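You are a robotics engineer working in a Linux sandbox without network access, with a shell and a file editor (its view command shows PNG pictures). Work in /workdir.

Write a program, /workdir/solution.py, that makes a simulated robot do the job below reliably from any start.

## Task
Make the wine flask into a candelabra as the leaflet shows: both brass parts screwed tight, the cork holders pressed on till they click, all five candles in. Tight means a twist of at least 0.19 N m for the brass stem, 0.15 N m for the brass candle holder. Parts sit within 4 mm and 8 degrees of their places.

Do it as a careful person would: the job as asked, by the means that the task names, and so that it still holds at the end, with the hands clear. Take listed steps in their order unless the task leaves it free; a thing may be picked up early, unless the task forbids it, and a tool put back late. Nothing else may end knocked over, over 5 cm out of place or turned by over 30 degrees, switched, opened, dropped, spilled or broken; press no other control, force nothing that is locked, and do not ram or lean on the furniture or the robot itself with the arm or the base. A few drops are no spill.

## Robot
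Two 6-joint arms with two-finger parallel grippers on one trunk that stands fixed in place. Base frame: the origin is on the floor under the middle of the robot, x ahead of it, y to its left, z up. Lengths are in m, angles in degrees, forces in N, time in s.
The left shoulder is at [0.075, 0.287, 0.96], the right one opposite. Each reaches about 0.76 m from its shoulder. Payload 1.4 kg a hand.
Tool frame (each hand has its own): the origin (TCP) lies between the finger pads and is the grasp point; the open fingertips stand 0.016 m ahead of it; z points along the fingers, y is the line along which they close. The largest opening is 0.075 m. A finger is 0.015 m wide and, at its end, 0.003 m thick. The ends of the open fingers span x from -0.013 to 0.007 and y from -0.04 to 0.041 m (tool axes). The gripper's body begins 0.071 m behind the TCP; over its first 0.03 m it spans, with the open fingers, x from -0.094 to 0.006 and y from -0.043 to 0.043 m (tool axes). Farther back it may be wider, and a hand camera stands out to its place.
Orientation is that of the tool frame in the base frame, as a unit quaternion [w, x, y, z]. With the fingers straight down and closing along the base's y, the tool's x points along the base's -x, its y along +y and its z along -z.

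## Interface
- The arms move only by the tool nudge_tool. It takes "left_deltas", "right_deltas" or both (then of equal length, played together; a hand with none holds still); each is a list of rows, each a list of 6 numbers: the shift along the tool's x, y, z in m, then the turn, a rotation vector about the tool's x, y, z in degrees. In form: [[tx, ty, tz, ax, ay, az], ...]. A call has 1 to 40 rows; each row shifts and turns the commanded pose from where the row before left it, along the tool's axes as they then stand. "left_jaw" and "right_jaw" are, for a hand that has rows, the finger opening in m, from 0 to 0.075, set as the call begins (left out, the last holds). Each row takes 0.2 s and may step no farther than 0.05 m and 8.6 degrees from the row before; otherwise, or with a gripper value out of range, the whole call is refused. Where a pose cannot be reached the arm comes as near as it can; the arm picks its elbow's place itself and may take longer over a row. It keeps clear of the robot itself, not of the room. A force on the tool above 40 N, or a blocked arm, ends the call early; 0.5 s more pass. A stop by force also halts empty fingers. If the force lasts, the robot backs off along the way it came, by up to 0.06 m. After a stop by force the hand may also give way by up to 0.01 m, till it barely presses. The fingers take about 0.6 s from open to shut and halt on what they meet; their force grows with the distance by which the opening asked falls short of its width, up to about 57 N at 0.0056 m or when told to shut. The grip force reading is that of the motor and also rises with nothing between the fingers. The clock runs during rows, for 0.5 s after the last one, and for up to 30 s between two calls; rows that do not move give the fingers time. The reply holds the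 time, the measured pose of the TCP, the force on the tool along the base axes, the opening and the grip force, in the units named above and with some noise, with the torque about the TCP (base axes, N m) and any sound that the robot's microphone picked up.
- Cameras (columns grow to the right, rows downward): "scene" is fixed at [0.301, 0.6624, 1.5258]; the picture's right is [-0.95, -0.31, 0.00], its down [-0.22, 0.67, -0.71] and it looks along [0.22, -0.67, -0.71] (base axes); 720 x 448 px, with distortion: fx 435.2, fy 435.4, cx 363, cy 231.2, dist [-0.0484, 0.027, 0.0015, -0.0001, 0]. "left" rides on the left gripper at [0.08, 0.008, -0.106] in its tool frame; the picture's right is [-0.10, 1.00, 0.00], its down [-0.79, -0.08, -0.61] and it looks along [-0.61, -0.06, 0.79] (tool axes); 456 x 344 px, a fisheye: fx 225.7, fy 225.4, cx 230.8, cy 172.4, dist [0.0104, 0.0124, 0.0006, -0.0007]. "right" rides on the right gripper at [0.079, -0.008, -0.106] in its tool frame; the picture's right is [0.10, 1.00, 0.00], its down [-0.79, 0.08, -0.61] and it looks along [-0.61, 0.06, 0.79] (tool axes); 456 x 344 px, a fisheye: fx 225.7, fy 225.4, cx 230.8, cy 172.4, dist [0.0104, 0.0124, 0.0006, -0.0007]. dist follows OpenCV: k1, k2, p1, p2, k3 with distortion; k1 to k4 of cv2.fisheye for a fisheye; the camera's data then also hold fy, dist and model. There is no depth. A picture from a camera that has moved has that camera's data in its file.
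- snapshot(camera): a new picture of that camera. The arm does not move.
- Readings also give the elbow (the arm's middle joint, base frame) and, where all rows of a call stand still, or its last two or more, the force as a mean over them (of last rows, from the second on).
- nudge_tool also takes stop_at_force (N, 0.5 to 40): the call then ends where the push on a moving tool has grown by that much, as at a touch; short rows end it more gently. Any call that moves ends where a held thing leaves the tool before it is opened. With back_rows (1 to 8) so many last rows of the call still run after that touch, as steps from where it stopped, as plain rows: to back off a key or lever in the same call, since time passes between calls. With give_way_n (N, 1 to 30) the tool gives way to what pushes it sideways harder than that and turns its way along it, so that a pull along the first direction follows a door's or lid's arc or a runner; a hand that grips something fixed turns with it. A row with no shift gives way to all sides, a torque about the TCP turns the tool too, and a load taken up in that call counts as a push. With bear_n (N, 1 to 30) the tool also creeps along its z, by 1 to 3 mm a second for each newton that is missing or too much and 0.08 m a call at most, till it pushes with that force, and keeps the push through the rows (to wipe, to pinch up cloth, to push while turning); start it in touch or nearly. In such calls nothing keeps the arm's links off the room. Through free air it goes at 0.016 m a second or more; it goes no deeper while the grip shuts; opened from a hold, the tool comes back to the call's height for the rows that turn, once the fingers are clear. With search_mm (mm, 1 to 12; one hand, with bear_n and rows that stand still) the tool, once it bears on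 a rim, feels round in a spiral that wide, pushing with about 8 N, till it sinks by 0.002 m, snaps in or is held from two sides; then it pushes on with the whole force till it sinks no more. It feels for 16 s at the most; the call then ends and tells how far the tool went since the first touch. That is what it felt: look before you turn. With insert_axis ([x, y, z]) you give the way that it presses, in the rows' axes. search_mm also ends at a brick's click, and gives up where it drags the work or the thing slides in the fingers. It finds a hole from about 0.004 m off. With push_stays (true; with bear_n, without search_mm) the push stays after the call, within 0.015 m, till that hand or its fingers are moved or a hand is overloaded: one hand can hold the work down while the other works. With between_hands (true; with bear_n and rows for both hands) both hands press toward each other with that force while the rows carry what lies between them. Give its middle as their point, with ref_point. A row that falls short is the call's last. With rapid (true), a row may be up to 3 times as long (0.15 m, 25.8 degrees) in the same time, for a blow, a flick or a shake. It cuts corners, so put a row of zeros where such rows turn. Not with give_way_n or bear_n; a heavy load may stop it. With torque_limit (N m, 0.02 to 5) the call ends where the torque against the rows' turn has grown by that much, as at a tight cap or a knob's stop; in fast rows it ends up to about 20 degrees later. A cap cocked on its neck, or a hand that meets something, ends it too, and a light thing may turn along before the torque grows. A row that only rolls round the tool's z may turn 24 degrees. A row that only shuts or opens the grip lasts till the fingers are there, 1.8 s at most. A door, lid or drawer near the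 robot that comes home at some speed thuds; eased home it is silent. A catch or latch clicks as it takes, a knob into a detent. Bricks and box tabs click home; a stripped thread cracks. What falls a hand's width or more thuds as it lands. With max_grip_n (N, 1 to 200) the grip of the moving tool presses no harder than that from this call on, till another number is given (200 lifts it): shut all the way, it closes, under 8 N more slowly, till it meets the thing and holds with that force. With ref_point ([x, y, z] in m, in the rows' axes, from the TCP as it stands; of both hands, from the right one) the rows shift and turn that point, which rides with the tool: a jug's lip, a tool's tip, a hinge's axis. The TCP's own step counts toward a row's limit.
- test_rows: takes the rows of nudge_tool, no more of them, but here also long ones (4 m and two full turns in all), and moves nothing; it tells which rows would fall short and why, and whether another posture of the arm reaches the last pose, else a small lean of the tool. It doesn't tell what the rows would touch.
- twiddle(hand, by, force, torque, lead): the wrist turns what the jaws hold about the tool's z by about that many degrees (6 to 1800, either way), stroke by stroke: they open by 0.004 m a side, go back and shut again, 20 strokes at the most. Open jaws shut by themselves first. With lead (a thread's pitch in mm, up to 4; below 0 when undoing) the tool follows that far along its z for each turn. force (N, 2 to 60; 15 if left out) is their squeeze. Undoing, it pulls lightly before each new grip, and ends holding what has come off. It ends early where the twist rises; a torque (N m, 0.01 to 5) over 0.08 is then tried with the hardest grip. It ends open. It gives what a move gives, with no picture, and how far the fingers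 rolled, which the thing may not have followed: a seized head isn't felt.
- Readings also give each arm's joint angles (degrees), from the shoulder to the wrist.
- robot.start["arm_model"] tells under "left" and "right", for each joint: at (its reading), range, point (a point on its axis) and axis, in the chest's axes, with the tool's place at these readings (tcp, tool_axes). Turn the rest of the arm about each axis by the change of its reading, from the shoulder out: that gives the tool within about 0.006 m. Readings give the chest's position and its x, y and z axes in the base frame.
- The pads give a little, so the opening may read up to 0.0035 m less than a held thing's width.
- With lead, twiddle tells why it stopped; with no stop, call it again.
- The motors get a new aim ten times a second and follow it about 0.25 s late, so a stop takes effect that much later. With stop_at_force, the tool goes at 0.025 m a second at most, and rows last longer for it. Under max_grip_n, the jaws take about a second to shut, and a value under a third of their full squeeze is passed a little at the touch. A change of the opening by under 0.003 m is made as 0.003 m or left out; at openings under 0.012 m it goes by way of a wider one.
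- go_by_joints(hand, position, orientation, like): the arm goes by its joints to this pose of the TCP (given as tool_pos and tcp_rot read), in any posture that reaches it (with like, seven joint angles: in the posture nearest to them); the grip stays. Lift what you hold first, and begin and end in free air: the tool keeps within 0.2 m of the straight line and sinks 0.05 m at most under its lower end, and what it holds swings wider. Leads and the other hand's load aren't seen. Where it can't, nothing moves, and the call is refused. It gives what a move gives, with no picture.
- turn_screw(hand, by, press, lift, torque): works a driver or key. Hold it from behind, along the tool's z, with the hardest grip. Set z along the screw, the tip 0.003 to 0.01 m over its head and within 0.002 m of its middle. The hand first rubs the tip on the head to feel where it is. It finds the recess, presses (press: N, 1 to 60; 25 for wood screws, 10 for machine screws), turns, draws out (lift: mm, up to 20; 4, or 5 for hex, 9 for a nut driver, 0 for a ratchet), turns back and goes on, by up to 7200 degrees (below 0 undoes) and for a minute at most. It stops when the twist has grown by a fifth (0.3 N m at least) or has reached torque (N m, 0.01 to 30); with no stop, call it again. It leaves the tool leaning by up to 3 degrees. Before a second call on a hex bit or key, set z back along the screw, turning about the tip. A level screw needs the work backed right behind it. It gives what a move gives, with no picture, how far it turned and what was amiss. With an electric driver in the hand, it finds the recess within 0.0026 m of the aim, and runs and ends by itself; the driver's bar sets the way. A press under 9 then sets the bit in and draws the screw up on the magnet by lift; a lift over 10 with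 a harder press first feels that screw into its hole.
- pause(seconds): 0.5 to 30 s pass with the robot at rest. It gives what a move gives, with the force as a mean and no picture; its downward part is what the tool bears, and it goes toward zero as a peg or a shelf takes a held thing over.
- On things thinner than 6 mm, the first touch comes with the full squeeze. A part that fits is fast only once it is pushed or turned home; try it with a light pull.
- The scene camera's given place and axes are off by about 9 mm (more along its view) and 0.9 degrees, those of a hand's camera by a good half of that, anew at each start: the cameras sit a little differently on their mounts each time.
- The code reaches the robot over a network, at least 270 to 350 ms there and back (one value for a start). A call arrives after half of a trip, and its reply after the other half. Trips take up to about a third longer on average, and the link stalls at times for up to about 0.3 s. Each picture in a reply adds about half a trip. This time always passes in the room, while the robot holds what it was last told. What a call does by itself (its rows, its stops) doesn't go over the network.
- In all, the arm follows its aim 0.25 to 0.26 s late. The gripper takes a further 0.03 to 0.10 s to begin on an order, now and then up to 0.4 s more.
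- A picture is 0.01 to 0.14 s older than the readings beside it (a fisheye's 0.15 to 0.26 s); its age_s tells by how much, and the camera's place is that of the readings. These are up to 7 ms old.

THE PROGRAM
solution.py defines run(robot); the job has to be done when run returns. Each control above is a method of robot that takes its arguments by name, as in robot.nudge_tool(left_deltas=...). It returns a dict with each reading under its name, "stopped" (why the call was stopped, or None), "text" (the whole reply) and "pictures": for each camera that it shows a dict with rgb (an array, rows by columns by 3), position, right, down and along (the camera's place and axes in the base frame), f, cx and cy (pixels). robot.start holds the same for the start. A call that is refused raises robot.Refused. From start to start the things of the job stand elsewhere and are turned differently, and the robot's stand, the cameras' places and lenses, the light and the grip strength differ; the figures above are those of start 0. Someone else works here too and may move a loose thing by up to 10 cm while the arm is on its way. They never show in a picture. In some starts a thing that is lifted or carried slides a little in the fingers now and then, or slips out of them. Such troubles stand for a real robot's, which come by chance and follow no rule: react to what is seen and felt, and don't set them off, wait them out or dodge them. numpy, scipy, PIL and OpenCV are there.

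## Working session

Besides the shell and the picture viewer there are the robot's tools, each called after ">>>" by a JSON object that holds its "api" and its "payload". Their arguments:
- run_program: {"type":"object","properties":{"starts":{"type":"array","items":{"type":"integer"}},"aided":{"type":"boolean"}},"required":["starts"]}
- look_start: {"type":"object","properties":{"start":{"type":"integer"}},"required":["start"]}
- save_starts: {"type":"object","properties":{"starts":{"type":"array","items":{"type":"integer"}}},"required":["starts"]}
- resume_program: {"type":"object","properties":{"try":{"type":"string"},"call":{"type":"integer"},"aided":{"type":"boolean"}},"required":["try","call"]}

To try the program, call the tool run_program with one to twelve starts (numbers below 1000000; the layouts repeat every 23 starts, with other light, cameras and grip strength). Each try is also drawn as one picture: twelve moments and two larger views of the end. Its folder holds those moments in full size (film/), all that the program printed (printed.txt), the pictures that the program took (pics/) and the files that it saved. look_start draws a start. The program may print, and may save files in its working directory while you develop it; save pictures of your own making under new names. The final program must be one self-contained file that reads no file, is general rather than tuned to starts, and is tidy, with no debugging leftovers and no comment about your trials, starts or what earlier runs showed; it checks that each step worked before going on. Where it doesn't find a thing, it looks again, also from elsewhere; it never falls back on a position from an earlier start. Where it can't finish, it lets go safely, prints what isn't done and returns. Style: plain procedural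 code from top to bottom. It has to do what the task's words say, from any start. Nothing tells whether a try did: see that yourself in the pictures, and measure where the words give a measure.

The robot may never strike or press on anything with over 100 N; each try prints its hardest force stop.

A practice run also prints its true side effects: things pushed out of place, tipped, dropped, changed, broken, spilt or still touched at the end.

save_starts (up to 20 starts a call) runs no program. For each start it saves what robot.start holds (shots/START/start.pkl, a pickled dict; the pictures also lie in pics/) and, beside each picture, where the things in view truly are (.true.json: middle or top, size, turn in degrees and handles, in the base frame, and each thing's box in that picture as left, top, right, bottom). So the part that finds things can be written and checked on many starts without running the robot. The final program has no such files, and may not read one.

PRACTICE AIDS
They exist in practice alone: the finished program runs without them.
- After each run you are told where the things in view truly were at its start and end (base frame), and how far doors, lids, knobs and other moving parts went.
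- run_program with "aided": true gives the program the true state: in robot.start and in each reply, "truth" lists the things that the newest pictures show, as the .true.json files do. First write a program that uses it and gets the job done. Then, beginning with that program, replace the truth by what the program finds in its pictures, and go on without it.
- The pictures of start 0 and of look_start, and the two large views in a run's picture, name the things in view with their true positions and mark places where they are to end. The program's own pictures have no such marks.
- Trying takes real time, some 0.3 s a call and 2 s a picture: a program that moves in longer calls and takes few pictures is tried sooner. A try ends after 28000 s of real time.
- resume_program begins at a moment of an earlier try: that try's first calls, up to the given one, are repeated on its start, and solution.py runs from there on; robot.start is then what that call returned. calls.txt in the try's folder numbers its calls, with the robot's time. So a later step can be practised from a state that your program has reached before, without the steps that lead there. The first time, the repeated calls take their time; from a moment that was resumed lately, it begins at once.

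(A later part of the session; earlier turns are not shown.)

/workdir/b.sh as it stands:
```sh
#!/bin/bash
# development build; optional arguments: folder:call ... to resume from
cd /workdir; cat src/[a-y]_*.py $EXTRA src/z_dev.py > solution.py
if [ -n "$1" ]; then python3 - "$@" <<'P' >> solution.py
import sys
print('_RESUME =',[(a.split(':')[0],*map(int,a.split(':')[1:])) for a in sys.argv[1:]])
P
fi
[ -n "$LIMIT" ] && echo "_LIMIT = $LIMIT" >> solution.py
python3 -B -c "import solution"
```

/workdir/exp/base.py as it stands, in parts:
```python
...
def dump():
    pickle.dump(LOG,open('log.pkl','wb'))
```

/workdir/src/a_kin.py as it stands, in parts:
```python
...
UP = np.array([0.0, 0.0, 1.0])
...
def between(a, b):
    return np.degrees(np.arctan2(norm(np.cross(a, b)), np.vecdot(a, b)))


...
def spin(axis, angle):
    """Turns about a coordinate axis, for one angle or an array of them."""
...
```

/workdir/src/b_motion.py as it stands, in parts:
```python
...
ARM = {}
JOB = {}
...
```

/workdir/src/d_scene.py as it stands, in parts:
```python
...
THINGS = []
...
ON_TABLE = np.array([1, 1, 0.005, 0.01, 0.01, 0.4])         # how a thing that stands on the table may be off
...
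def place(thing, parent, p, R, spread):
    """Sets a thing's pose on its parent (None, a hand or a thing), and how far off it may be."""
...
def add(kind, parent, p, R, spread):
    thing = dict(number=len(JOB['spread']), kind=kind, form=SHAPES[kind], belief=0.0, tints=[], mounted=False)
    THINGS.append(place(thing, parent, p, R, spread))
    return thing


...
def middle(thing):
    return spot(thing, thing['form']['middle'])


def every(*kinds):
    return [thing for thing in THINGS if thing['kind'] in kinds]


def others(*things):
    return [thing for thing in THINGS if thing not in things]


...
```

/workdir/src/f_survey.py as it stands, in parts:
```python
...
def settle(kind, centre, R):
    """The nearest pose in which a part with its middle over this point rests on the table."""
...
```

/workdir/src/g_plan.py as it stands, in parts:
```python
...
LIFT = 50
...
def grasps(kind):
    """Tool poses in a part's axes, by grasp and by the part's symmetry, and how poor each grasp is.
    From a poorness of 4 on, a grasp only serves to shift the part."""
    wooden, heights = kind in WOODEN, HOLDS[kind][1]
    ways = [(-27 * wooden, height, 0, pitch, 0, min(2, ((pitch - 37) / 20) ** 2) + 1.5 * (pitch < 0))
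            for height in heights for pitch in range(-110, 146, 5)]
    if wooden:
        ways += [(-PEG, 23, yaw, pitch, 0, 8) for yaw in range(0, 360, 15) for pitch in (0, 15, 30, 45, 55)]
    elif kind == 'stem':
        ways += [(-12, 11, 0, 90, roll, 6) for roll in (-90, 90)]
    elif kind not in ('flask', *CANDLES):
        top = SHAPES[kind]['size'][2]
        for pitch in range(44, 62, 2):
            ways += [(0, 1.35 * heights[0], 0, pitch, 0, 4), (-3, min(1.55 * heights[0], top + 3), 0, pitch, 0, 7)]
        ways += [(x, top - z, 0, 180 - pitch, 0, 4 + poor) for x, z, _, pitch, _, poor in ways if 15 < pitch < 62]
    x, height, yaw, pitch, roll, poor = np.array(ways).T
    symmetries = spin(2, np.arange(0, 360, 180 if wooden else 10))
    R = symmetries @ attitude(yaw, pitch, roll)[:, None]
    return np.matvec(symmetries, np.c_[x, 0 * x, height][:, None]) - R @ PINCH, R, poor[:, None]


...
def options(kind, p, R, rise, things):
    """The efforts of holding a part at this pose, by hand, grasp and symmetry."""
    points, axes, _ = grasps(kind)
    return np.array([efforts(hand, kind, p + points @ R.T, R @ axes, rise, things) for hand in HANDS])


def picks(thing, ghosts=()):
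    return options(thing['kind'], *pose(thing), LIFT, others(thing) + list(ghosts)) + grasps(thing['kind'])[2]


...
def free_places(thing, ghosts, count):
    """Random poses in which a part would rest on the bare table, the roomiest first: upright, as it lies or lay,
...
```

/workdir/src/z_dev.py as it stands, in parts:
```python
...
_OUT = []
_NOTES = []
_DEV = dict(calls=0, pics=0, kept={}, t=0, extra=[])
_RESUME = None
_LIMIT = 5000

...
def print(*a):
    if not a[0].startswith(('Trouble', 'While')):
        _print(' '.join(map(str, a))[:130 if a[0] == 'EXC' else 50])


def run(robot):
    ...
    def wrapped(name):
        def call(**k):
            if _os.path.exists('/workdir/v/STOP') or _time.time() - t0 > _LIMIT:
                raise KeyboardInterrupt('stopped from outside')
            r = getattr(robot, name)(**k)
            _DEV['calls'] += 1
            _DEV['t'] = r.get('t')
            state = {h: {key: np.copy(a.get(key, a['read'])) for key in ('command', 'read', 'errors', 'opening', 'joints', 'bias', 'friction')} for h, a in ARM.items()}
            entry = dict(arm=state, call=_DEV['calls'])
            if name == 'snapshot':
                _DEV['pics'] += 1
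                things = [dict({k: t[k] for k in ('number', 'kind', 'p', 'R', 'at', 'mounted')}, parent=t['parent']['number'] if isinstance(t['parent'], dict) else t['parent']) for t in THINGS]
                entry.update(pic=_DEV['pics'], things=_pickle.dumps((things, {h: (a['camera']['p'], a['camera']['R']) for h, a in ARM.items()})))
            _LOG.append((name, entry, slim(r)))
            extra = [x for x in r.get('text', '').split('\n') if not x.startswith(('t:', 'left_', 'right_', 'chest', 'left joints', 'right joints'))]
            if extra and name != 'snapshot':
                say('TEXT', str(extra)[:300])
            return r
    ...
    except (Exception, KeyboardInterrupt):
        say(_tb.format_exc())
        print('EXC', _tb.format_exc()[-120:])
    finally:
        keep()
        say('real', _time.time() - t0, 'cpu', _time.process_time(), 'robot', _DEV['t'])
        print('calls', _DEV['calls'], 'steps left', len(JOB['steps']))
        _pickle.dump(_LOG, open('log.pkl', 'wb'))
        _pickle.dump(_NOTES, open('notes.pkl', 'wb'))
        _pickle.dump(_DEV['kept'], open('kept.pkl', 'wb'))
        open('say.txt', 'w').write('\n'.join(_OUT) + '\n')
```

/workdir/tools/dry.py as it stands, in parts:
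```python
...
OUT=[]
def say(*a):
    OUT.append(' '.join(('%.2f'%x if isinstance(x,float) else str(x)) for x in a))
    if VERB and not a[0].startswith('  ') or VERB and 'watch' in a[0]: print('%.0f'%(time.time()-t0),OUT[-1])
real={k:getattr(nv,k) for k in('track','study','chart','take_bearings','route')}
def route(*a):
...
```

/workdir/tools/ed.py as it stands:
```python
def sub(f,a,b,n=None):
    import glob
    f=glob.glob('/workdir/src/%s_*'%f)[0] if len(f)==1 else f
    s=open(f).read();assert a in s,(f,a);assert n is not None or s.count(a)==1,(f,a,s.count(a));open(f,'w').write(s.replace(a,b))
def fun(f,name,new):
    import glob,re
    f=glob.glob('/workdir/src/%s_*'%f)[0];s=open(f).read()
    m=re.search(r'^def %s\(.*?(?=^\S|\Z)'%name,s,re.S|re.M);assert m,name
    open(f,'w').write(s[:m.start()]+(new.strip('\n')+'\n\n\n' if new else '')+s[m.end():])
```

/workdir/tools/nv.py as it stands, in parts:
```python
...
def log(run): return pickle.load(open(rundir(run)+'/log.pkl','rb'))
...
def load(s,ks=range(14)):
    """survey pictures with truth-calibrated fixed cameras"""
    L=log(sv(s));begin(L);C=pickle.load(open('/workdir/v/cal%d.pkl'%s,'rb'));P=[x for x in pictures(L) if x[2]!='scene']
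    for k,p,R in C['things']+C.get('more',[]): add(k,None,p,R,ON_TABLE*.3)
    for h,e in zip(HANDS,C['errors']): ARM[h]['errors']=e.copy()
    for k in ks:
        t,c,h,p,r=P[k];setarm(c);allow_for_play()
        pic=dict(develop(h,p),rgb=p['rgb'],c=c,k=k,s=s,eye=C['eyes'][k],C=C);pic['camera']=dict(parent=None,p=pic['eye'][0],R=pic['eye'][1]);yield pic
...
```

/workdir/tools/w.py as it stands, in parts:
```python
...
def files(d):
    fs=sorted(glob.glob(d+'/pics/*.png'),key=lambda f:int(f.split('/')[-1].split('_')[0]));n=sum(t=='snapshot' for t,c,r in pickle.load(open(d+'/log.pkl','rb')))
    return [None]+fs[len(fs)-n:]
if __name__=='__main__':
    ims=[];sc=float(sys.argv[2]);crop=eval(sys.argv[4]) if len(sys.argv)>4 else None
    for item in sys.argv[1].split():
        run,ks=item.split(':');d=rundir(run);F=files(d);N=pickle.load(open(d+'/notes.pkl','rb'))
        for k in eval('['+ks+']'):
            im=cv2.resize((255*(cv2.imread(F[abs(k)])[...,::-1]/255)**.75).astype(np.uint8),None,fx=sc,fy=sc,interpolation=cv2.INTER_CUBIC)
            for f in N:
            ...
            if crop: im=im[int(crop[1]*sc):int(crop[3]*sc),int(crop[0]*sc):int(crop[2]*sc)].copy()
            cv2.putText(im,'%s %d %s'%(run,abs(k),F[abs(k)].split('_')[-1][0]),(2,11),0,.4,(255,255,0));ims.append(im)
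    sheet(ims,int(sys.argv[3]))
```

```bash
cd /workdir && cat > v/q.py <<'E'
from nv import *
for s in (3,21):
    a,j,t=pickle.load(open('/workdir/v/scene%d.pkl'%s,'rb'));ARM.update(a);JOB.clear();JOB.update(j,surveyed=True,setbacks=0);THINGS[:]=t
    t=every('pan')[0];print(picks(t).min());place(t,None,*settle('pan',middle(t),spin(0,180)),ON_TABLE);here=picks(t);print(here.min(),between(grasps('pan')[1][np.isfinite(here).any((0,2)),0,:,2],-UP))
    for p,R in free_places(t,[],12):
        there=options('pan',p,R,LIFT,others(t));print(p.round(),R[:,2].round(1),np.unique(between(grasps('pan')[1][np.isfinite(there).any((0,2)),0,:,2],-UP).round()))
E
./py v/q.py | cut -c1-200 | head -20
```

```text
1.8969068838730314
22.101497084765136 [145.]
[590. 210. 750.] [-0. -0. -1.] [145. 150. 155. 160.]
[ 365. -455.  769.] [0. 1. 0.] [ 35.  40.  44.  45.  46.  48.  50.  52.  54.  55.  56.  58.  60.  65.  70.  75.  80.  85.  90.  95. 100. 105. 110.]
[590. 230. 740.] [0. 0. 1.] [ 0.  5. 10. 15. 20. 25. 30. 35. 40. 44. 45. 46. 48. 50. 52.]
[595.  20. 750.] [-0. -0. -1.] []
[575. -81. 769.] [1.  0.2 0. ] [110.]
[ 370. -512.  769.] [-0.9 -0.5  0. ] [ 35.  40.  44.  45.  46.  48.  50.  52.  54.  55.  56.  58.  60.  65.  70.  75.  80.  85.  90.  95. 100. 105. 110.]
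[ 346. -480.  769.] [-0.1  1.   0. ] [ 35.  40.  44.  45.  46.  48.  50.  52.  54.  55.  56.  58.  60.  65.  70.  75.  80.  85.  90.  95. 100. 105. 110.]
[ 305. -505.  750.] [-0. -0. -1.] [145. 150. 155. 160.]
[ 320. -380.  769.] [-1. -0.  0.] [ 85.  90.  95. 100. 105. 110.]
[515. 105. 769.] [0.1 1.  0. ] [ 35.  40.  44.  45.  46.  48.  50.  52.  54.  55.  56.  58.  60.  65.  70.  75.  80.  85.  90.  95. 100. 105.]
[ 312. -500.  769.] [-0.4  0.9  0. ] [ 35.  40.  45.  50.  55.  60.  65.  70.  75.  80.  85.  90.  95. 100. 105. 110.]
[550. 220. 740.] [0. 0. 1.] [ 0.  5. 10. 15. 20. 25. 30. 35. 40. 44. 45. 46. 48. 50. 52.]
2.1410848142150964
inf []
[ 425. -525.  750.] [ 0. -0. -1.] [145. 150. 155. 160.]
[ 485. -515.  769.] [-1.   0.1  0. ] [35. 40. 45. 50. 55. 60. 65. 70. 75. 80. 85. 90. 95.]
[ 410. -478.  769.] [-0.9 -0.4  0. ] [ 35.  40.  44.  45.  46.  48.  50.  52.  54.  55.  56.  58.  60.  65.  70.  75.  80.  85.  90.  95. 100. 105. 110.]
[ 326. -450.  769.] [-0.2 -1.   0. ] [ 44.  45.  46.  48.  50.  52.  54.  55.  56.  58.  60.  65.  70.  75.  80.  85.  90.  95. 100. 105. 110. 115. 120. 122. 124. 125. 126. 128. 130. 132. 134. 135. 13
```

```bash
cd /workdir && cat > v/e.py <<'E'
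from ed import *
sub('g',"""        ways += [(x, top - z, 0, 180 - pitch, 0, 4 + poor) for x, z, _, pitch, _, poor in ways if 15 < pitch < 62]
""","""        ways += [(-x, top - z, 0, pitch + 180, 0, 4 + poor) for x, z, _, pitch, _, poor in ways if 25 < abs(pitch) < 56]
""")
E
./py v/e.py; (FLIP="pan:180 bead:90 dish:180 holder:90 cork:180 red:90" timeout 570 ./py tools/dry.py "[3,13]" & FLIP="pan:180 bead:90 dish:180 holder:180 cork:90 white:90" timeout 570 ./py tools/dry.py "[12,21]"; wait)
```

```text
12 done cpu 98 robot 1441 ['[400. -20. 740.] from [468. -51. 740.]'] shifts dish stem bead pan bead holder dish cork set() angle 25 max bring 10 watch [6.0, 8.0, 9.0] slow 0
3 FAIL put the brass holder on cpu 100 robot 752 ['[400. -20. 740.] from [455. -55. 740.]'] shifts cork dish cork pan pan bead {'TROUBLE the brass holder cannot be got at '} angle 25 max bring 8 watch [6.0, 8.0, 9.0] slow 0
21 done cpu 76 robot 1368 ['[410.  10. 740.] from [472. -95. 740.]'] shifts dish bead cork dish pan holder set() angle 12 max bring 11 watch [6.0, 8.0, 9.0] slow 1
13 done cpu 96 robot 1459 ['[400. -10. 740.] from [459. -61. 740.]'] shifts red stem pan dark bead dish cork {'TROUBLE no clear way for the right arm '} angle 66 max bring 11 watch [6.0, 8.0, 9.0] slow 2
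```

```bash
cd /workdir && cat > v/e.py <<'E'
from ed import *
sub('g',"""if 25 < abs(pitch) < 56]
""","""if 25 < abs(pitch) < 56]
        ways += [(0, top / 2, 0, 90, roll, 8) for roll in (-90, 90) if top > 20]
""")
sub('z',"                _DEV['pics'] += 1\n","""                _DEV['pics'] += 1
                _JPG[_DEV['pics']] = cv2.imencode('.jpg', np.uint8(r['pictures'][k['camera']]['rgb'])[..., ::-1], [cv2.IMWRITE_JPEG_QUALITY, 95, cv2.IMWRITE_JPEG_SAMPLING_FACTOR, cv2.IMWRITE_JPEG_SAMPLING_FACTOR_444])[1]
                if len(JOB['steps']) <= 6:
                    _WANT.add(_DEV['pics'])
""")
sub('z',"_NOTES = []\n","_NOTES = []\n_JPG = {}\n_WANT = set()\n")
sub('z',"def say(*a):\n","""def say(*a):
    if a[0] in ('TROUBLE', 'CLEARING', '  no click') or (a[0] == '  DIP' and a[2] > 0):
        _WANT.update(range(_DEV['pics'] - 24, _DEV['pics'] + 10))
""")
sub('z',"        _pickle.dump(_NOTES,","        _pickle.dump({n: _JPG[n] for n in sorted(_WANT & set(_JPG))[:420]}, open('jpg.pkl', 'wb'))\n        _pickle.dump(_NOTES,")
s=open('/workdir/tools/w.py').read()
s=s.replace("if __name__","""def images(d):
    import os
    cams=[None]+[list(r['pictures'])[0] for t,c,r in pickle.load(open(d+'/log.pkl','rb')) if t=='snapshot']
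    if len(glob.glob(d+'/pics/*.png'))>=len(cams)-1:
        F=files(d);return lambda k:cv2.imread(F[k])[...,::-1],cams
    J=pickle.load(open(d+'/jpg.pkl','rb'));return lambda k:cv2.imdecode(J[k],1)[...,::-1],cams
if __name__""").replace("F=files(d);N=","get,cams=images(d);N=").replace("cv2.imread(F[abs(k)])[...,::-1]","get(abs(k))").replace("F[abs(k)].split('_')[-1][0]","cams[abs(k)][0]")
open('/workdir/tools/w.py','w').write(s)
E
./py v/e.py; LIMIT=7000 ./b.sh;  (FLIP="holder:90" timeout 570 ./py tools/dry.py "[3]" & timeout 570 ./py tools/dry.py "[0]"; wait)
```

```text
3 done cpu 79 robot 1274 ['[400. -20. 740.] from [455. -55. 740.]'] shifts cork dish holder dish set() angle 25 max bring 8 watch [6.0, 8.0, 9.0] slow 1
0 done cpu 81 robot 1350 ['[400.   0. 740.] from [ 575. -153.  740.]'] shifts holder bead dish pan dish dark cork set() angle 25 max bring 7 watch [6.0, 8.0, 9.0] slow 1
```

>>> {"api": "run_program", "payload": {"starts": [5,27,30,31,40,44,47,48,52,55,59,69], "aided": true}}

```text
start 5: the program ran to its end; ended at 3124 s after 1566 calls; force stops 0; side effects: none; picture: runs/041_start5/film.png
truly, at the start (base frame, m): copper drip pan middle [0.353, 0.166, 0.745], turned -1.0 degrees; wooden bead middle [0.273, 0.033, 0.752], turned 114.0 degrees; dark arm middle [0.493, 0.103, 0.753], turned 96.0 degrees; pale arm middle [0.43, 0.111, 0.753], turned 96.0 degrees; tin drip dish middle [0.343, 0.066, 0.744], turned 25.0 degrees; red candle middle [0.445, -0.383, 0.787], turned -102.0 degrees; tin drip dish middle [0.342, 0.254, 0.744], turned -74.0 degrees; red candle middle [0.437, -0.419, 0.787], turned -102.0 degrees; tin drip dish middle [0.362, -0.039, 0.744], turned 49.0 degrees; red candle middle [0.43,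 -0.454, 0.787], turned -102.0 degrees; tin drip dish middle [0.261, -0.092, 0.744], turned 130.0 degrees; red candle middle [0.422, -0.489, 0.787], turned -102.0 degrees; tin drip dish middle [0.24, 0.156, 0.744], turned -168.0 degrees; white candle middle [0.414, -0.524, 0.787], turned -102.0 degrees; brass stem middle [0.223, 0.245, 0.758], turned -105.0 degrees; brass candle holder middle [0.332, -0.461, 0.754], turned -108.0 degrees
truly, at the end (base frame, m): copper drip pan middle [0.394, -0.015, 0.951], turned -12.0 degrees; wooden bead middle [0.394, -0.016, 0.982], turned 135.0 degrees; dark arm middle [0.394, -0.016, 0.969], turned 87.0 degrees; pale arm middle [0.394, -0.015, 0.969], turned -3.0 degrees; tin drip dish middle [0.394, -0.015, 0.999], turned 19.0 degrees; red candle middle [0.479, -0.02, 1.03], turned -52.0 degrees; tin drip dish middle [0.397, 0.069, 0.975], turned -81.0 degrees; red candle middle [0.398, 0.069, 1.03], turned -26.0 degrees; tin drip dish middle [0.479, -0.02, 0.975], turned 87.0 degrees; red candle middle [0.39, -0.101, 1.03], turned -30.0 degrees; tin drip dish middle [0.389, -0.1, 0.975], turned 61.0 degrees; red candle middle [0.309, -0.011, 1.03], turned -16.0 degrees; tin drip dish middle [0.309, -0.012, 0.975], turned 26.0 degrees; white candle middle [0.394, -0.016, 1.054], turned -33.0 degrees; brass stem middle [0.394, -0.016, 0.965], turned 143.0 degrees; brass candle holder middle [0.394, -0.016, 1.011], turned -22.0 degrees
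The candelabra is complete.
calls 1566 steps left 0

start 27: the program ran to its end; ended at 4168 s after 1525 calls; force stops 0; side effects: none; picture: runs/041_start27/film.png
truly, at the start (base frame, m): copper drip pan middle [0.243, -0.053, 0.745], turned -60.0 degrees; wooden bead middle [0.516, 0.138, 0.752], turned 57.0 degrees; dark arm middle [0.438, 0.36, 0.753], turned -174.0 degrees; pale arm middle [0.427, 0.177, 0.753], turned -90.0 degrees; tin drip dish middle [0.344, 0.241, 0.744], turned -113.0 degrees; red candle middle [0.564, -0.317, 0.787], turned -109.0 degrees; tin drip dish middle [0.301, 0.066, 0.744], turned 125.0 degrees; red candle middle [0.552, -0.351, 0.787], turned -109.0 degrees; tin drip dish middle [0.281, 0.162, 0.744], turned -100.0 degrees; red candle middle [0.541, -0.385, 0.787], turned -109.0 degrees; tin drip dish middle [0.376, 0.125, 0.744], turned -179.0 degrees; red candle middle [0.529, -0.419, 0.787], turned -109.0 degrees; tin drip dish middle [0.26, 0.342, 0.744], turned -96.0 degrees; white candle middle [0.517, -0.453, 0.787], turned -109.0 degrees; brass stem middle [0.551, -0.201, 0.758], turned 54.0 degrees; brass candle holder middle [0.406, -0.266, 0.754], turned -50.0 degrees
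truly, at the end (base frame, m): copper drip pan middle [0.387, -0.019, 0.951], turned 23.0 degrees; wooden bead middle [0.387, -0.019, 0.982], turned 30.0 degrees; dark arm middle [0.387, -0.019, 0.969], turned 90.0 degrees; pale arm middle [0.387, -0.019, 0.969], turned 0.0 degrees; tin drip dish middle [0.387, 0.066, 0.975], turned -129.0 degrees; red candle middle [0.564, -0.317, 0.787], turned -109.0 degrees; red candle middle [0.552, -0.351, 0.787], turned -109.0 degrees; tin drip dish middle [0.473, -0.019, 0.975], turned -53.0 degrees; red candle middle [0.541, -0.385, 0.787], turned -109.0 degrees; tin drip dish middle [0.388, -0.018, 0.999], turned 175.0 degrees; red candle middle [0.529, -0.419, 0.787], turned -109.0 degrees; tin drip dish middle [0.387, -0.105, 0.975], turned -137.0 degrees; white candle middle [0.517, -0.453, 0.787], turned -109.0 degrees; brass stem middle [0.387, -0.019, 0.965], turned 64.0 degrees; brass candle holder middle [0.387, -0.019, 1.011], turned -23.0 degrees; cork candle holder middle [0.27, -0.281, 0.754], turned 142.0 degrees
Not done: put a drip dish on a peg, press a cork h
calls 1525 steps left 11

start 30: the program ran to its end; ended at 2899 s after 1460 calls; force stops 0; side effects: none; picture: runs/041_start30/film.png
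truly, at the start (base frame, m): copper drip pan middle [0.536, -0.083, 0.745], turned 103.0 degrees; wooden bead middle [0.486, -0.208, 0.752], turned 15.0 degrees; dark arm middle [0.564, 0.226, 0.753], turned -103.0 degrees; pale arm middle [0.323, 0.379, 0.753], turned 32.0 degrees; tin drip dish middle [0.323, 0.13, 0.744], turned 59.0 degrees; red candle middle [0.468, -0.279, 0.787], turned -127.0 degrees; tin drip dish middle [0.371, 0.226, 0.744], turned -52.0 degrees; red candle middle [0.446, -0.308, 0.787], turned -127.0 degrees; tin drip dish middle [0.274, 0.26, 0.744], turned -167.0 degrees; red candle middle [0.424, -0.337, 0.787], turned -127.0 degrees; tin drip dish middle [0.309, 0.046, 0.744], turned 125.0 degrees; red candle middle [0.403, -0.366, 0.787], turned -127.0 degrees; tin drip dish middle [0.235, 0.025, 0.744], turned 89.0 degrees; white candle middle [0.381, -0.394, 0.787], turned -127.0 degrees; brass stem middle [0.431, 0.034, 0.758], turned 114.0 degrees; brass candle holder middle [0.583, -0.226, 0.754], turned -171.0 degrees
truly, at the end (base frame, m): copper drip pan middle [0.403, -0.022, 0.951], turned 176.0 degrees; wooden bead middle [0.403, -0.023, 0.982], turned 71.0 degrees; dark arm middle [0.403, -0.023, 0.969], turned 90.0 degrees; pale arm middle [0.404, -0.023, 0.969], turned 0.0 degrees; tin drip dish middle [0.404, -0.108, 0.975], turned 41.0 degrees; red candle middle [0.319, -0.023, 1.03], turned -69.0 degrees; tin drip dish middle [0.403, 0.062, 0.975], turned -86.0 degrees; red candle middle [0.404, -0.108, 1.03], turned -94.0 degrees; tin drip dish middle [0.318, -0.023, 0.975], turned -157.0 degrees; red candle middle [0.403, 0.062, 1.03], turned -74.0 degrees; tin drip dish middle [0.403, -0.023, 0.999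], turned 144.0 degrees; red candle middle [0.49, -0.023, 1.03], turned -65.0 degrees; tin drip dish middle [0.489, -0.023, 0.975], turned -150.0 degrees; white candle middle [0.404, -0.022, 1.054], turned -65.0 degrees; brass stem middle [0.404, -0.022, 0.965], turned -122.0 degrees; brass candle holder middle [0.404, -0.022, 1.011], turned -134.0 degrees
The candelabra is complete.
calls 1460 steps left 0

start 31: the program ran to its end; ended at 3529 s after 1795 calls; force stops 0; side effects: none; picture: runs/041_start31/film.png
truly, at the start (base frame, m): copper drip pan middle [0.637, 0.025, 0.745], turned 1.0 degrees; wooden bead middle [0.306, 0.152, 0.752], turned 98.0 degrees; dark arm middle [0.42, 0.469, 0.753], turned -6.0 degrees; pale arm middle [0.557, 0.321, 0.753], turned -21.0 degrees; tin drip dish middle [0.402, 0.084, 0.744], turned 89.0 degrees; red candle middle [0.552, -0.302, 0.787], turned -130.0 degrees; tin drip dish middle [0.378, 0.216, 0.744], turned -8.0 degrees; red candle middle [0.529, -0.33, 0.787], turned -130.0 degrees; tin drip dish middle [0.371, 0.402, 0.744], turned -113.0 degrees; red candle middle [0.506, -0.357, 0.787], turned -130.0 degrees; tin drip dish middle [0.518, 0.195, 0.744], turned -81.0 degrees; red candle middle [0.483, -0.385, 0.787], turned -130.0 degrees; tin drip dish middle [0.377, 0.291, 0.744], turned -54.0 degrees; white candle middle [0.46, -0.413, 0.787], turned -130.0 degrees; brass stem middle [0.396, -0.02, 0.758], turned -48.0 degrees; brass candle holder middle [0.479, -0.165, 0.754], turned -65.0 degrees
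truly, at the end (base frame, m): copper drip pan middle [0.398, -0.027, 0.951], turned -38.0 degrees; wooden bead middle [0.398, -0.026, 0.982], turned 107.0 degrees; dark arm middle [0.398, -0.027, 0.969], turned -103.0 degrees; pale arm middle [0.397, -0.027, 0.969], turned -13.0 degrees; tin drip dish middle [0.315, -0.008, 0.975], turned 86.0 degrees; red candle middle [0.379, -0.109, 1.03], turned -99.0 degrees; tin drip dish middle [0.48, -0.047, 0.975], turned -17.0 degrees; red candle middle [0.317, -0.007, 1.03], turned -78.0 degrees; tin drip dish middle [0.417, 0.056, 0.975], turned 178.0 degrees; red candle middle [0.48, -0.047, 1.03], turned -87.0 degrees; tin drip dish middle [0.397, -0.027, 0.999], turned -131.0 degrees; red candle middle [0.418, 0.055, 1.031], turned -50.0 degrees; tin drip dish middle [0.378, -0.109, 0.975], turned -116.0 degrees; white candle middle [0.398, -0.027, 1.054], turned -70.0 degrees; brass stem middle [0.398, -0.027, 0.965], turned 29.0 degrees; brass candle holder middle [0.398, -0.027, 1.011], turned -90.0 degrees
The candelabra is complete.
calls 1794 steps left 0

start 40: the program ran to its end; ended at 3374 s after 1700 calls; force stops 0; side effects: none; picture: runs/041_start40/film.png
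truly, at the start (base frame, m): copper drip pan middle [0.602, -0.051, 0.745], turned 85.0 degrees; wooden bead middle [0.578, 0.084, 0.752], turned -174.0 degrees; dark arm middle [0.59, 0.285, 0.753], turned -86.0 degrees; pale arm middle [0.429, 0.285, 0.753], turned -5.0 degrees; tin drip dish middle [0.487, 0.097, 0.744], turned 135.0 degrees; red candle middle [0.372, -0.362, 0.787], turned -60.0 degrees; tin drip dish middle [0.36, 0.09, 0.744], turned 104.0 degrees; red candle middle [0.39, -0.393, 0.787], turned -60.0 degrees; tin drip dish middle [0.499, 0.188, 0.744], turned -59.0 degrees; red candle middle [0.408, -0.424, 0.787], turned -60.0 degrees; tin drip dish middle [0.291, 0.199, 0.744], turned 81.0 degrees; red candle middle [0.426, -0.455, 0.787], turned -60.0 degrees; tin drip dish middle [0.39, -0.046, 0.744], turned 166.0 degrees; white candle middle [0.444, -0.486, 0.787], turned -60.0 degrees; brass stem middle [0.293, -0.13, 0.758], turned 106.0 degrees; brass candle holder middle [0.61, -0.145, 0.754], turned -82.0 degrees
truly, at the end (base frame, m): copper drip pan middle [0.378, -0.018, 0.951], turned 102.0 degrees; wooden bead middle [0.378, -0.017, 0.982], turned 115.0 degrees; dark arm middle [0.378, -0.018, 0.969], turned -126.0 degrees; pale arm middle [0.378, -0.018, 0.969], turned -35.0 degrees; tin drip dish middle [0.428, 0.051, 0.975], turned 123.0 degrees; red candle middle [0.429, 0.05, 1.031], turned 21.0 degrees; tin drip dish middle [0.378, -0.018, 0.999], turned 63.0 degrees; red candle middle [0.448, -0.067, 1.03], turned 7.0 degrees; tin drip dish middle [0.448, -0.067, 0.975], turned -92.0 degrees; red candle middle [0.31, 0.032, 1.03], turned 41.0 degrees; tin drip dish middle [0.309, 0.031, 0.975], turned 94.0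 degrees; red candle middle [0.334, -0.084, 1.03], turned -1.0 degrees; tin drip dish middle [0.329, -0.086, 0.975], turned 149.0 degrees; white candle middle [0.379, -0.018, 1.054], turned 48.0 degrees; brass stem middle [0.379, -0.018, 0.965], turned -4.0 degrees; brass candle holder middle [0.379, -0.018, 1.011], turned -112.0 degrees
The candelabra is complete.
calls 1700 steps left 0

start 44: the program ran to its end; ended at 2713 s after 1372 calls; force stops 0; side effects: none; picture: runs/041_start44/film.png
truly, at the start (base frame, m): copper drip pan middle [0.666, -0.136, 0.745], turned -97.0 degrees; wooden bead middle [0.462, 0.032, 0.752], turned -147.0 degrees; dark arm middle [0.563, 0.158, 0.753], turned -86.0 degrees; pale arm middle [0.484, 0.373, 0.753], turned -159.0 degrees; tin drip dish middle [0.395, 0.124, 0.744], turned -65.0 degrees; red candle middle [0.558, -0.368, 0.787], turned -71.0 degrees; tin drip dish middle [0.305, 0.071, 0.744], turned -163.0 degrees; red candle middle [0.57, -0.402, 0.787], turned -71.0 degrees; tin drip dish middle [0.303, 0.197, 0.744], turned 156.0 degrees; red candle middle [0.582, -0.436, 0.787], turned -71.0 degrees; tin drip dish middle [0.331, -0.003, 0.744], turned 65.0 degrees; red candle middle [0.594, -0.47, 0.787], turned -71.0 degrees; tin drip dish middle [0.443, 0.256, 0.744], turned 75.0 degrees; white candle middle [0.606, -0.504, 0.787], turned -71.0 degrees; brass stem middle [0.321, 0.351, 0.758], turned -139.0 degrees; brass candle holder middle [0.58, -0.303, 0.754], turned 127.0 degrees
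truly, at the end (base frame, m): copper drip pan middle [0.398, 0.014, 0.951], turned -82.0 degrees; wooden bead middle [0.398, 0.014, 0.982], turned -175.0 degrees; dark arm middle [0.399, 0.014, 0.969], turned -107.0 degrees; pale arm middle [0.399, 0.014, 0.969], turned 163.0 degrees; tin drip dish middle [0.423, 0.095, 0.975], turned -60.0 degrees; red candle middle [0.424, 0.096, 1.03], turned -11.0 degrees; tin drip dish middle [0.48, -0.011, 0.975], turned 151.0 degrees; red candle middle [0.481, -0.01, 1.03], turned -10.0 degrees; tin drip dish middle [0.317, 0.04, 0.975], turned 174.0 degrees; red candle middle [0.318, 0.04, 1.03], turned 19.0 degrees; tin drip dish middle [0.374, -0.067, 0.975], turned 56.0 degrees; red candle middle [0.375, -0.066, 1.03], turned -5.0 degrees; tin drip dish middle [0.397, 0.015, 0.999], turned 19.0 degrees; white candle middle [0.398, 0.015, 1.054], turned -19.0 degrees; brass stem middle [0.398, 0.015, 0.965], turned -162.0 degrees; brass candle holder middle [0.398, 0.015, 1.011], turned 161.0 degrees
The candelabra is complete.
calls 1372 steps left 0

start 47: the program ran to its end; ended at 3353 s after 1742 calls; force stops 0; side effects: none; picture: runs/041_start47/film.png
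truly, at the start (base frame, m): copper drip pan middle [0.545, -0.048, 0.745], turned 90.0 degrees; wooden bead middle [0.461, 0.108, 0.752], turned 103.0 degrees; dark arm middle [0.305, 0.485, 0.753], turned 175.0 degrees; pale arm middle [0.382, 0.259, 0.753], turned 81.0 degrees; tin drip dish middle [0.283, 0.382, 0.744], turned -84.0 degrees; red candle middle [0.541, -0.267, 0.787], turned -78.0 degrees; tin drip dish middle [0.291, 0.193, 0.744], turned 93.0 degrees; red candle middle [0.548, -0.302, 0.787], turned -78.0 degrees; tin drip dish middle [0.225, 0.193, 0.744], turned -1.0 degrees; red candle middle [0.556, -0.337, 0.787], turned -78.0 degrees; tin drip dish middle [0.478, 0.183, 0.744], turned 167.0 degrees; red candle middle [0.563, -0.372, 0.787], turned -78.0 degrees; tin drip dish middle [0.232, 0.108, 0.744], turned -26.0 degrees; white candle middle [0.571, -0.408, 0.787], turned -78.0 degrees; brass stem middle [0.3, 0.065, 0.758], turned 109.0 degrees; brass candle holder middle [0.395, -0.477, 0.754], turned 169.0 degrees
truly, at the end (base frame, m): copper drip pan middle [0.409, -0.004, 0.951], turned 81.0 degrees; wooden bead middle [0.409, -0.004, 0.982], turned 93.0 degrees; dark arm middle [0.409, -0.005, 0.969], turned 87.0 degrees; pale arm middle [0.409, -0.005, 0.969], turned -3.0 degrees; tin drip dish middle [0.405, -0.089, 0.975], turned 127.0 degrees; red candle middle [0.494, -0.009, 1.03], turned -48.0 degrees; tin drip dish middle [0.413, 0.08, 0.975], turned 118.0 degrees; red candle middle [0.414, 0.08, 1.03], turned -30.0 degrees; tin drip dish middle [0.324, -0.001, 0.975], turned 67.0 degrees; red candle middle [0.406, -0.089, 1.03], turned -30.0 degrees; tin drip dish middle [0.409, -0.005, 0.999], turned 135.0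 degrees; red candle middle [0.325, 0.0, 1.03], turned -10.0 degrees; tin drip dish middle [0.494, -0.009, 0.975], turned 67.0 degrees; white candle middle [0.409, -0.005, 1.054], turned -29.0 degrees; brass stem middle [0.409, -0.005, 0.965], turned -85.0 degrees; brass candle holder middle [0.409, -0.005, 1.011], turned -122.0 degrees
The candelabra is complete.
calls 1742 steps left 0

start 48: the program ran to its end; ended at 2382 s after 1093 calls; force stops 0; side effects: wc dish1 is still touched; picture: runs/041_start48/film.png
truly, at the start (base frame, m): copper drip pan middle [0.474, 0.193, 0.745], turned 46.0 degrees; wooden bead middle [0.378, 0.328, 0.752], turned -3.0 degrees; dark arm middle [0.615, 0.25, 0.753], turned 87.0 degrees; pale arm middle [0.549, 0.266, 0.753], turned -93.0 degrees; tin drip dish middle [0.616, -0.011, 0.744], turned -179.0 degrees; red candle middle [0.592, -0.226, 0.787], turned -108.0 degrees; tin drip dish middle [0.384, -0.004, 0.744], turned -141.0 degrees; red candle middle [0.581, -0.26, 0.787], turned -108.0 degrees; tin drip dish middle [0.365, 0.403, 0.744], turned 138.0 degrees; red candle middle [0.569, -0.294, 0.787], turned -108.0 degrees; tin drip dish middle [0.552, 0.409, 0.744], turned 108.0 degrees; red candle middle [0.558, -0.328, 0.787], turned -108.0 degrees; tin drip dish middle [0.483, 0.089, 0.744], turned -40.0 degrees; white candle middle [0.547, -0.362, 0.787], turned -108.0 degrees; brass stem middle [0.455, 0.345, 0.758], turned 83.0 degrees; brass candle holder middle [0.653, -0.136, 0.754], turned -55.0 degrees
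truly, at the end (base frame, m): copper drip pan middle [0.391, 0.017, 0.951], turned -6.0 degrees; wooden bead middle [0.39, 0.016, 0.982], turned -89.0 degrees; dark arm middle [0.39, 0.016, 0.969], turned 67.0 degrees; pale arm middle [0.39, 0.016, 0.969], turned 156.0 degrees; tin drip dish middle [0.246, -0.404, 1.015], turned 150.0 degrees; red candle middle [0.592, -0.226, 0.787], turned -108.0 degrees; tin drip dish middle [0.422, -0.288, 0.744], turned 169.0 degrees; red candle middle [0.581, -0.26, 0.787], turned -108.0 degrees; tin drip dish middle [0.427, 0.264, 0.744], turned 101.0 degrees; red candle middle [0.569, -0.294, 0.787], turned -108.0 degrees; tin drip dish middle [0.39, 0.016, 0.999], turned 14.0 degrees; red candle middle [0.558, -0.328, 0.787], turned -108.0 degrees; tin drip dish middle [0.483, 0.089, 0.744], turned -40.0 degrees; white candle middle [0.547, -0.362, 0.787], turned -108.0 degrees; brass stem middle [0.39, 0.016, 0.965], turned -77.0 degrees; brass candle holder middle [0.39, 0.016, 1.011], turned -36.0 degrees
Not done: put a drip dish on a peg, press a cork h
calls 1093 steps left 14

start 52: the program ran to its end; ended at 2974 s after 1539 calls; force stops 0; side effects: none; picture: runs/041_start52/film.png
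truly, at the start (base frame, m): copper drip pan middle [0.672, -0.015, 0.745], turned -143.0 degrees; wooden bead middle [0.617, 0.164, 0.752], turned 39.0 degrees; dark arm middle [0.672, 0.178, 0.753], turned 85.0 degrees; pale arm middle [0.538, 0.084, 0.753], turned -74.0 degrees; tin drip dish middle [0.354, 0.014, 0.744], turned -45.0 degrees; red candle middle [0.583, -0.329, 0.787], turned -120.0 degrees; tin drip dish middle [0.4, 0.138, 0.744], turned -43.0 degrees; red candle middle [0.566, -0.36, 0.787], turned -120.0 degrees; tin drip dish middle [0.341, 0.329, 0.744], turned 105.0 degrees; red candle middle [0.548, -0.391, 0.787], turned -120.0 degrees; tin drip dish middle [0.445, 0.013, 0.744], turned 130.0 degrees; red candle middle [0.53, -0.422, 0.787], turned -120.0 degrees; tin drip dish middle [0.431, 0.249, 0.744], turned -73.0 degrees; white candle middle [0.512, -0.454, 0.787], turned -120.0 degrees; brass stem middle [0.398, -0.099, 0.758], turned 52.0 degrees; brass candle holder middle [0.634, -0.571, 0.754], turned -69.0 degrees
truly, at the end (base frame, m): copper drip pan middle [0.409, -0.002, 0.951], turned -178.0 degrees; wooden bead middle [0.409, -0.001, 0.982], turned -1.0 degrees; dark arm middle [0.41, 0.0, 0.969], turned -98.0 degrees; pale arm middle [0.409, 0.0, 0.969], turned -8.0 degrees; tin drip dish middle [0.494, -0.012, 0.975], turned -8.0 degrees; red candle middle [0.494, -0.011, 1.03], turned -77.0 degrees; tin drip dish middle [0.398, -0.085, 0.975], turned -101.0 degrees; red candle middle [0.421, 0.084, 1.03], turned -49.0 degrees; tin drip dish middle [0.325, 0.011, 0.975], turned 3.0 degrees; red candle middle [0.326, 0.012, 1.03], turned -29.0 degrees; tin drip dish middle [0.409, -0.001, 0.999], turned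 109.0 degrees; red candle middle [0.399, -0.085, 1.03], turned -58.0 degrees; tin drip dish middle [0.421, 0.084, 0.975], turned -113.0 degrees; white candle middle [0.41, -0.001, 1.054], turned -42.0 degrees; brass stem middle [0.41, -0.001, 0.965], turned 63.0 degrees; brass candle holder middle [0.41, -0.001, 1.011], turned -22.0 degrees
The candelabra is complete.
calls 1539 steps left 0

start 55: the program ran to its end; ended at 3684 s after 1984 calls; force stops 0; side effects: none; picture: runs/041_start55/film.png
truly, at the start (base frame, m): copper drip pan middle [0.457, 0.039, 0.745], turned -87.0 degrees; wooden bead middle [0.334, -0.048, 0.752], turned -40.0 degrees; dark arm middle [0.605, 0.222, 0.753], turned -93.0 degrees; pale arm middle [0.673, 0.126, 0.753], turned -95.0 degrees; tin drip dish middle [0.397, -0.131, 0.744], turned -41.0 degrees; red candle middle [0.633, -0.35, 0.787], turned -94.0 degrees; tin drip dish middle [0.345, 0.263, 0.744], turned -141.0 degrees; red candle middle [0.63, -0.386, 0.787], turned -94.0 degrees; tin drip dish middle [0.482, 0.322, 0.744], turned 84.0 degrees; red candle middle [0.628, -0.422, 0.787], turned -94.0 degrees; tin drip dish middle [0.327, 0.143, 0.744], turned -110.0 degrees; red candle middle [0.625, -0.458, 0.787], turned -94.0 degrees; tin drip dish middle [0.502, 0.118, 0.744], turned 79.0 degrees; white candle middle [0.623, -0.493, 0.787], turned -94.0 degrees; brass stem middle [0.453, 0.216, 0.758], turned -33.0 degrees; brass candle holder middle [0.465, -0.224, 0.754], turned 99.0 degrees
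truly, at the end (base frame, m): copper drip pan middle [0.393, -0.008, 0.951], turned -97.0 degrees; wooden bead middle [0.393, -0.007, 0.982], turned -48.0 degrees; dark arm middle [0.393, -0.007, 0.969], turned -90.0 degrees; pale arm middle [0.393, -0.007, 0.969], turned 179.0 degrees; tin drip dish middle [0.393, -0.092, 0.975], turned -29.0 degrees; red candle middle [0.478, -0.008, 1.03], turned -29.0 degrees; tin drip dish middle [0.394, 0.078, 0.975], turned -149.0 degrees; red candle middle [0.394, 0.078, 1.03], turned -31.0 degrees; tin drip dish middle [0.478, -0.009, 0.975], turned 50.0 degrees; red candle middle [0.393, -0.092, 1.03], turned -51.0 degrees; tin drip dish middle [0.308, -0.006, 0.975], turned -108.0 degrees; red candle middle [0.308, -0.005, 1.03], turned -11.0 degrees; tin drip dish middle [0.393, -0.008, 0.999], turned 62.0 degrees; white candle middle [0.394, -0.008, 1.054], turned -33.0 degrees; brass stem middle [0.394, -0.008, 0.965], turned -57.0 degrees; brass candle holder middle [0.394, -0.008, 1.011], turned 112.0 degrees
The candelabra is complete.
calls 1984 steps left 0

start 59: the program ran to its end; ended at 4353 s after 1835 calls; force stops 0; side effects: none; picture: runs/041_start59/film.png
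truly, at the start (base frame, m): copper drip pan middle [0.541, 0.063, 0.745], turned 90.0 degrees; wooden bead middle [0.65, -0.108, 0.752], turned -52.0 degrees; dark arm middle [0.622, 0.127, 0.753], turned 74.0 degrees; pale arm middle [0.524, 0.25, 0.753], turned -94.0 degrees; tin drip dish middle [0.336, 0.168, 0.744], turned 78.0 degrees; red candle middle [0.495, -0.295, 0.787], turned -82.0 degrees; tin drip dish middle [0.264, 0.189, 0.744], turned 20.0 degrees; red candle middle [0.5, -0.33, 0.787], turned -82.0 degrees; tin drip dish middle [0.466, 0.275, 0.744], turned 96.0 degrees; red candle middle [0.505, -0.366, 0.787], turned -82.0 degrees; tin drip dish middle [0.353, 0.395, 0.744], turned 76.0 degrees; red candle middle [0.509, -0.402, 0.787], turned -82.0 degrees; tin drip dish middle [0.392, 0.28, 0.744], turned -8.0 degrees; white candle middle [0.514, -0.438, 0.787], turned -82.0 degrees; brass stem middle [0.343, -0.022, 0.758], turned 26.0 degrees; brass candle holder middle [0.321, -0.127, 0.754], turned 57.0 degrees
truly, at the end (base frame, m): copper drip pan middle [0.402, -0.008, 0.951], turned 81.0 degrees; wooden bead middle [0.401, -0.007, 0.982], turned -16.0 degrees; dark arm middle [0.402, -0.007, 0.969], turned 92.0 degrees; pale arm middle [0.402, -0.008, 0.969], turned 2.0 degrees; tin drip dish middle [0.405, -0.092, 0.975], turned 54.0 degrees; red candle middle [0.488, -0.005, 1.03], turned -39.0 degrees; tin drip dish middle [0.317, -0.01, 0.975], turned 56.0 degrees; red candle middle [0.4, 0.078, 1.03], turned -16.0 degrees; tin drip dish middle [0.402, -0.008, 0.999], turned 52.0 degrees; red candle middle [0.507, -0.366, 0.787], turned -84.0 degrees; tin drip dish middle [0.4, 0.078, 0.975], turned -13.0 degrees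; red candle middle [0.511, -0.402, 0.787], turned -84.0 degrees; tin drip dish middle [0.487, -0.005, 0.975], turned -13.0 degrees; white candle middle [0.405, -0.049, 1.02], turned 27.0 degrees; brass stem middle [0.402, -0.007, 0.965], turned 40.0 degrees; brass candle holder middle [0.402, -0.007, 1.011], turned 27.0 degrees
Not done: put a candle in, look the candelabra ove
calls 1835 steps left 4

start 69: the program ran to its end; ended at 3097 s after 1608 calls; force stops 0; side effects: none; picture: runs/041_start69/film.png
truly, at the start (base frame, m): copper drip pan middle [0.374, -0.107, 0.745], turned -138.0 degrees; wooden bead middle [0.416, 0.035, 0.752], turned 34.0 degrees; dark arm middle [0.676, 0.232, 0.753], turned 75.0 degrees; pale arm middle [0.478, 0.315, 0.753], turned -13.0 degrees; tin drip dish middle [0.434, 0.115, 0.744], turned -112.0 degrees; red candle middle [0.588, -0.328, 0.787], turned -126.0 degrees; tin drip dish middle [0.565, 0.098, 0.744], turned -101.0 degrees; red candle middle [0.567, -0.357, 0.787], turned -126.0 degrees; tin drip dish middle [0.507, -0.015, 0.744], turned 17.0 degrees; red candle middle [0.545, -0.386, 0.787], turned -126.0 degrees; tin drip dish middle [0.522, 0.201, 0.744], turned 104.0 degrees; red candle middle [0.524, -0.415, 0.787], turned -126.0 degrees; tin drip dish middle [0.46, -0.09, 0.744], turned 11.0 degrees; white candle middle [0.503, -0.444, 0.787], turned -126.0 degrees; brass stem middle [0.401, -0.23, 0.758], turned -12.0 degrees; brass candle holder middle [0.571, 0.027, 0.754], turned -132.0 degrees
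truly, at the end (base frame, m): copper drip pan middle [0.376, -0.01, 0.951], turned -125.0 degrees; wooden bead middle [0.376, -0.01, 0.982], turned 18.0 degrees; dark arm middle [0.376, -0.009, 0.969], turned 91.0 degrees; pale arm middle [0.377, -0.009, 0.969], turned 2.0 degrees; tin drip dish middle [0.292, -0.011, 0.975], turned -141.0 degrees; red candle middle [0.379, -0.094, 1.03], turned -80.0 degrees; tin drip dish middle [0.374, 0.076, 0.975], turned -120.0 degrees; red candle middle [0.375, 0.074, 1.031], turned -76.0 degrees; tin drip dish middle [0.376, -0.009, 0.999], turned 43.0 degrees; red candle middle [0.462, -0.007, 1.03], turned -55.0 degrees; tin drip dish middle [0.462, -0.006, 0.975], turned 85.0 degrees; red candle middle [0.292, -0.01, 1.03], turned -48.0 degrees; tin drip dish middle [0.379, -0.094, 0.975], turned 35.0 degrees; white candle middle [0.377, -0.01, 1.054], turned -50.0 degrees; brass stem middle [0.377, -0.01, 0.965], turned 35.0 degrees; brass candle holder middle [0.377, -0.01, 1.011], turned -178.0 degrees
The candelabra is complete.
calls 1608 steps left 0
```

```bash
cd /workdir; ls runs/041_start5 runs/041_start5/pics | head -12 | tr '\n' ' '; du -sh runs/041_start5; for d in runs/041_start*; do echo "== ${d##*start}: $(grep "TROUBLE\|CLEARING\|REFUSED\|thud" $d/say.txt | cut -c1-95 | sed 's/TROUBLE //' | head -14 | tr '\n' ';')"; done
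```

```text
runs/041_start5: calls.txt film film.png jpg.pkl kept.pkl log.pkl notes.pkl pics printed.txt say.txt solution.py 169M	runs/041_start5
== 27: [397|129] no pale arm was found ;[588|197] the drip dish and its seat cannot be seen ;[615|205] the drip dish is not where it was ;[913|269] the drip dish is not where it was ;[999|296] the right arm was stopped: something is in its way ;[1000|296] CLEARING the left arm was stopped: something is in its way ;[1001|296] CLEARING the right arm was stopped: something is in its way ;[1002|296] CLEARING the right arm was stopped: something is in its way ;[1069|322] the right arm was stopped: something is in its way ;[1070|322] CLEARING the left arm was stopped: something is in its way ;[1071|322] CLEARING the right arm was stopped: something is in its way ;[1195|364] no drip dish was found ;[1252|381] no drip dish was found ;[1304|397] no drip dish was found ;
== 30: [1127|367] the cork holder is not where it was ;
== 31: [456|166] the pale arm does not go on ;[913|304] the drip dish is not where it was ;[1033|341] REFUSED it found no way there; nothing moved;[1033|341] the right arm was stopped: something is in its way ;[1340|436] the cork holder was not caught ;
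== 40: [256|79] the dark arm is not where it was ;[752|234] no clear way for the right arm ;[1077|335] the cork holder was not caught ;[1559|462] the red candle was not caught ;
== 44: [865|270] the cork holder is not where it was ;
== 47: [57|18] the cork holder is not where it was ;
== 48: [511|167] the brass holder is not where it was ;[874|249] the drip dish does not go down ;[1020|279] the drip dish and its seat cannot be seen ;[1026|280] CLEARING the drip dish does not lie in the fingers as it should ;[1033|282] a hand is not free ;[1038|283] CLEARING the drip dish does not lie in the fingers as it should ;[1045|285] a hand is not free ;[1050|286] CLEARING the drip dish does not lie in the fingers as it should ;[1057|288] a hand is not free ;[1062|289] CLEARING the drip dish does not lie in the fingers as it should ;[1069|291] a hand is not free ;[1074|292] CLEARING the drip dish does not lie in the fingers as it should ;[1081|294] a hand is not free ;[1086|295] CLEARING the drip dish does not lie in the fingers as it should ;
== 5: [179|59] the brass stem is not where it was put ;[216|65] the left arm was stopped: something is in its way ;[217|65] CLEARING the left arm was stopped: something is in its way ;[218|65] CLEARING the right arm was stopped: something is in its way ;[219|65] CLEARING the left arm was stopped: something is in its way ;[943|280] the drip dish and its seat cannot be seen ;
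== 52: [87|28] the right arm was stopped: stopped in row 13 (right hand): the held thing left ;
== 55: [65|21] TEXT ['heard: thud', 'stopped in row 9 (right hand): the held thing left the tool; the ;[66|21] the right arm was stopped: stopped in row 9 (right hand): the held thing left t;[696|225] the drip dish does not go on ;
== 59: [1446|447] the white candle did not stay on ;[1513|467] no white candle was found ;[1576|487] no white candle was found ;[1637|506] no white candle was found ;[1702|526] no white candle was found ;[1761|544] no white candle was found ;[1827|565] no white candle was found ;
== 69: [154|51] the right arm was stopped: stopped in row 21 (right hand): the held thing left;
```

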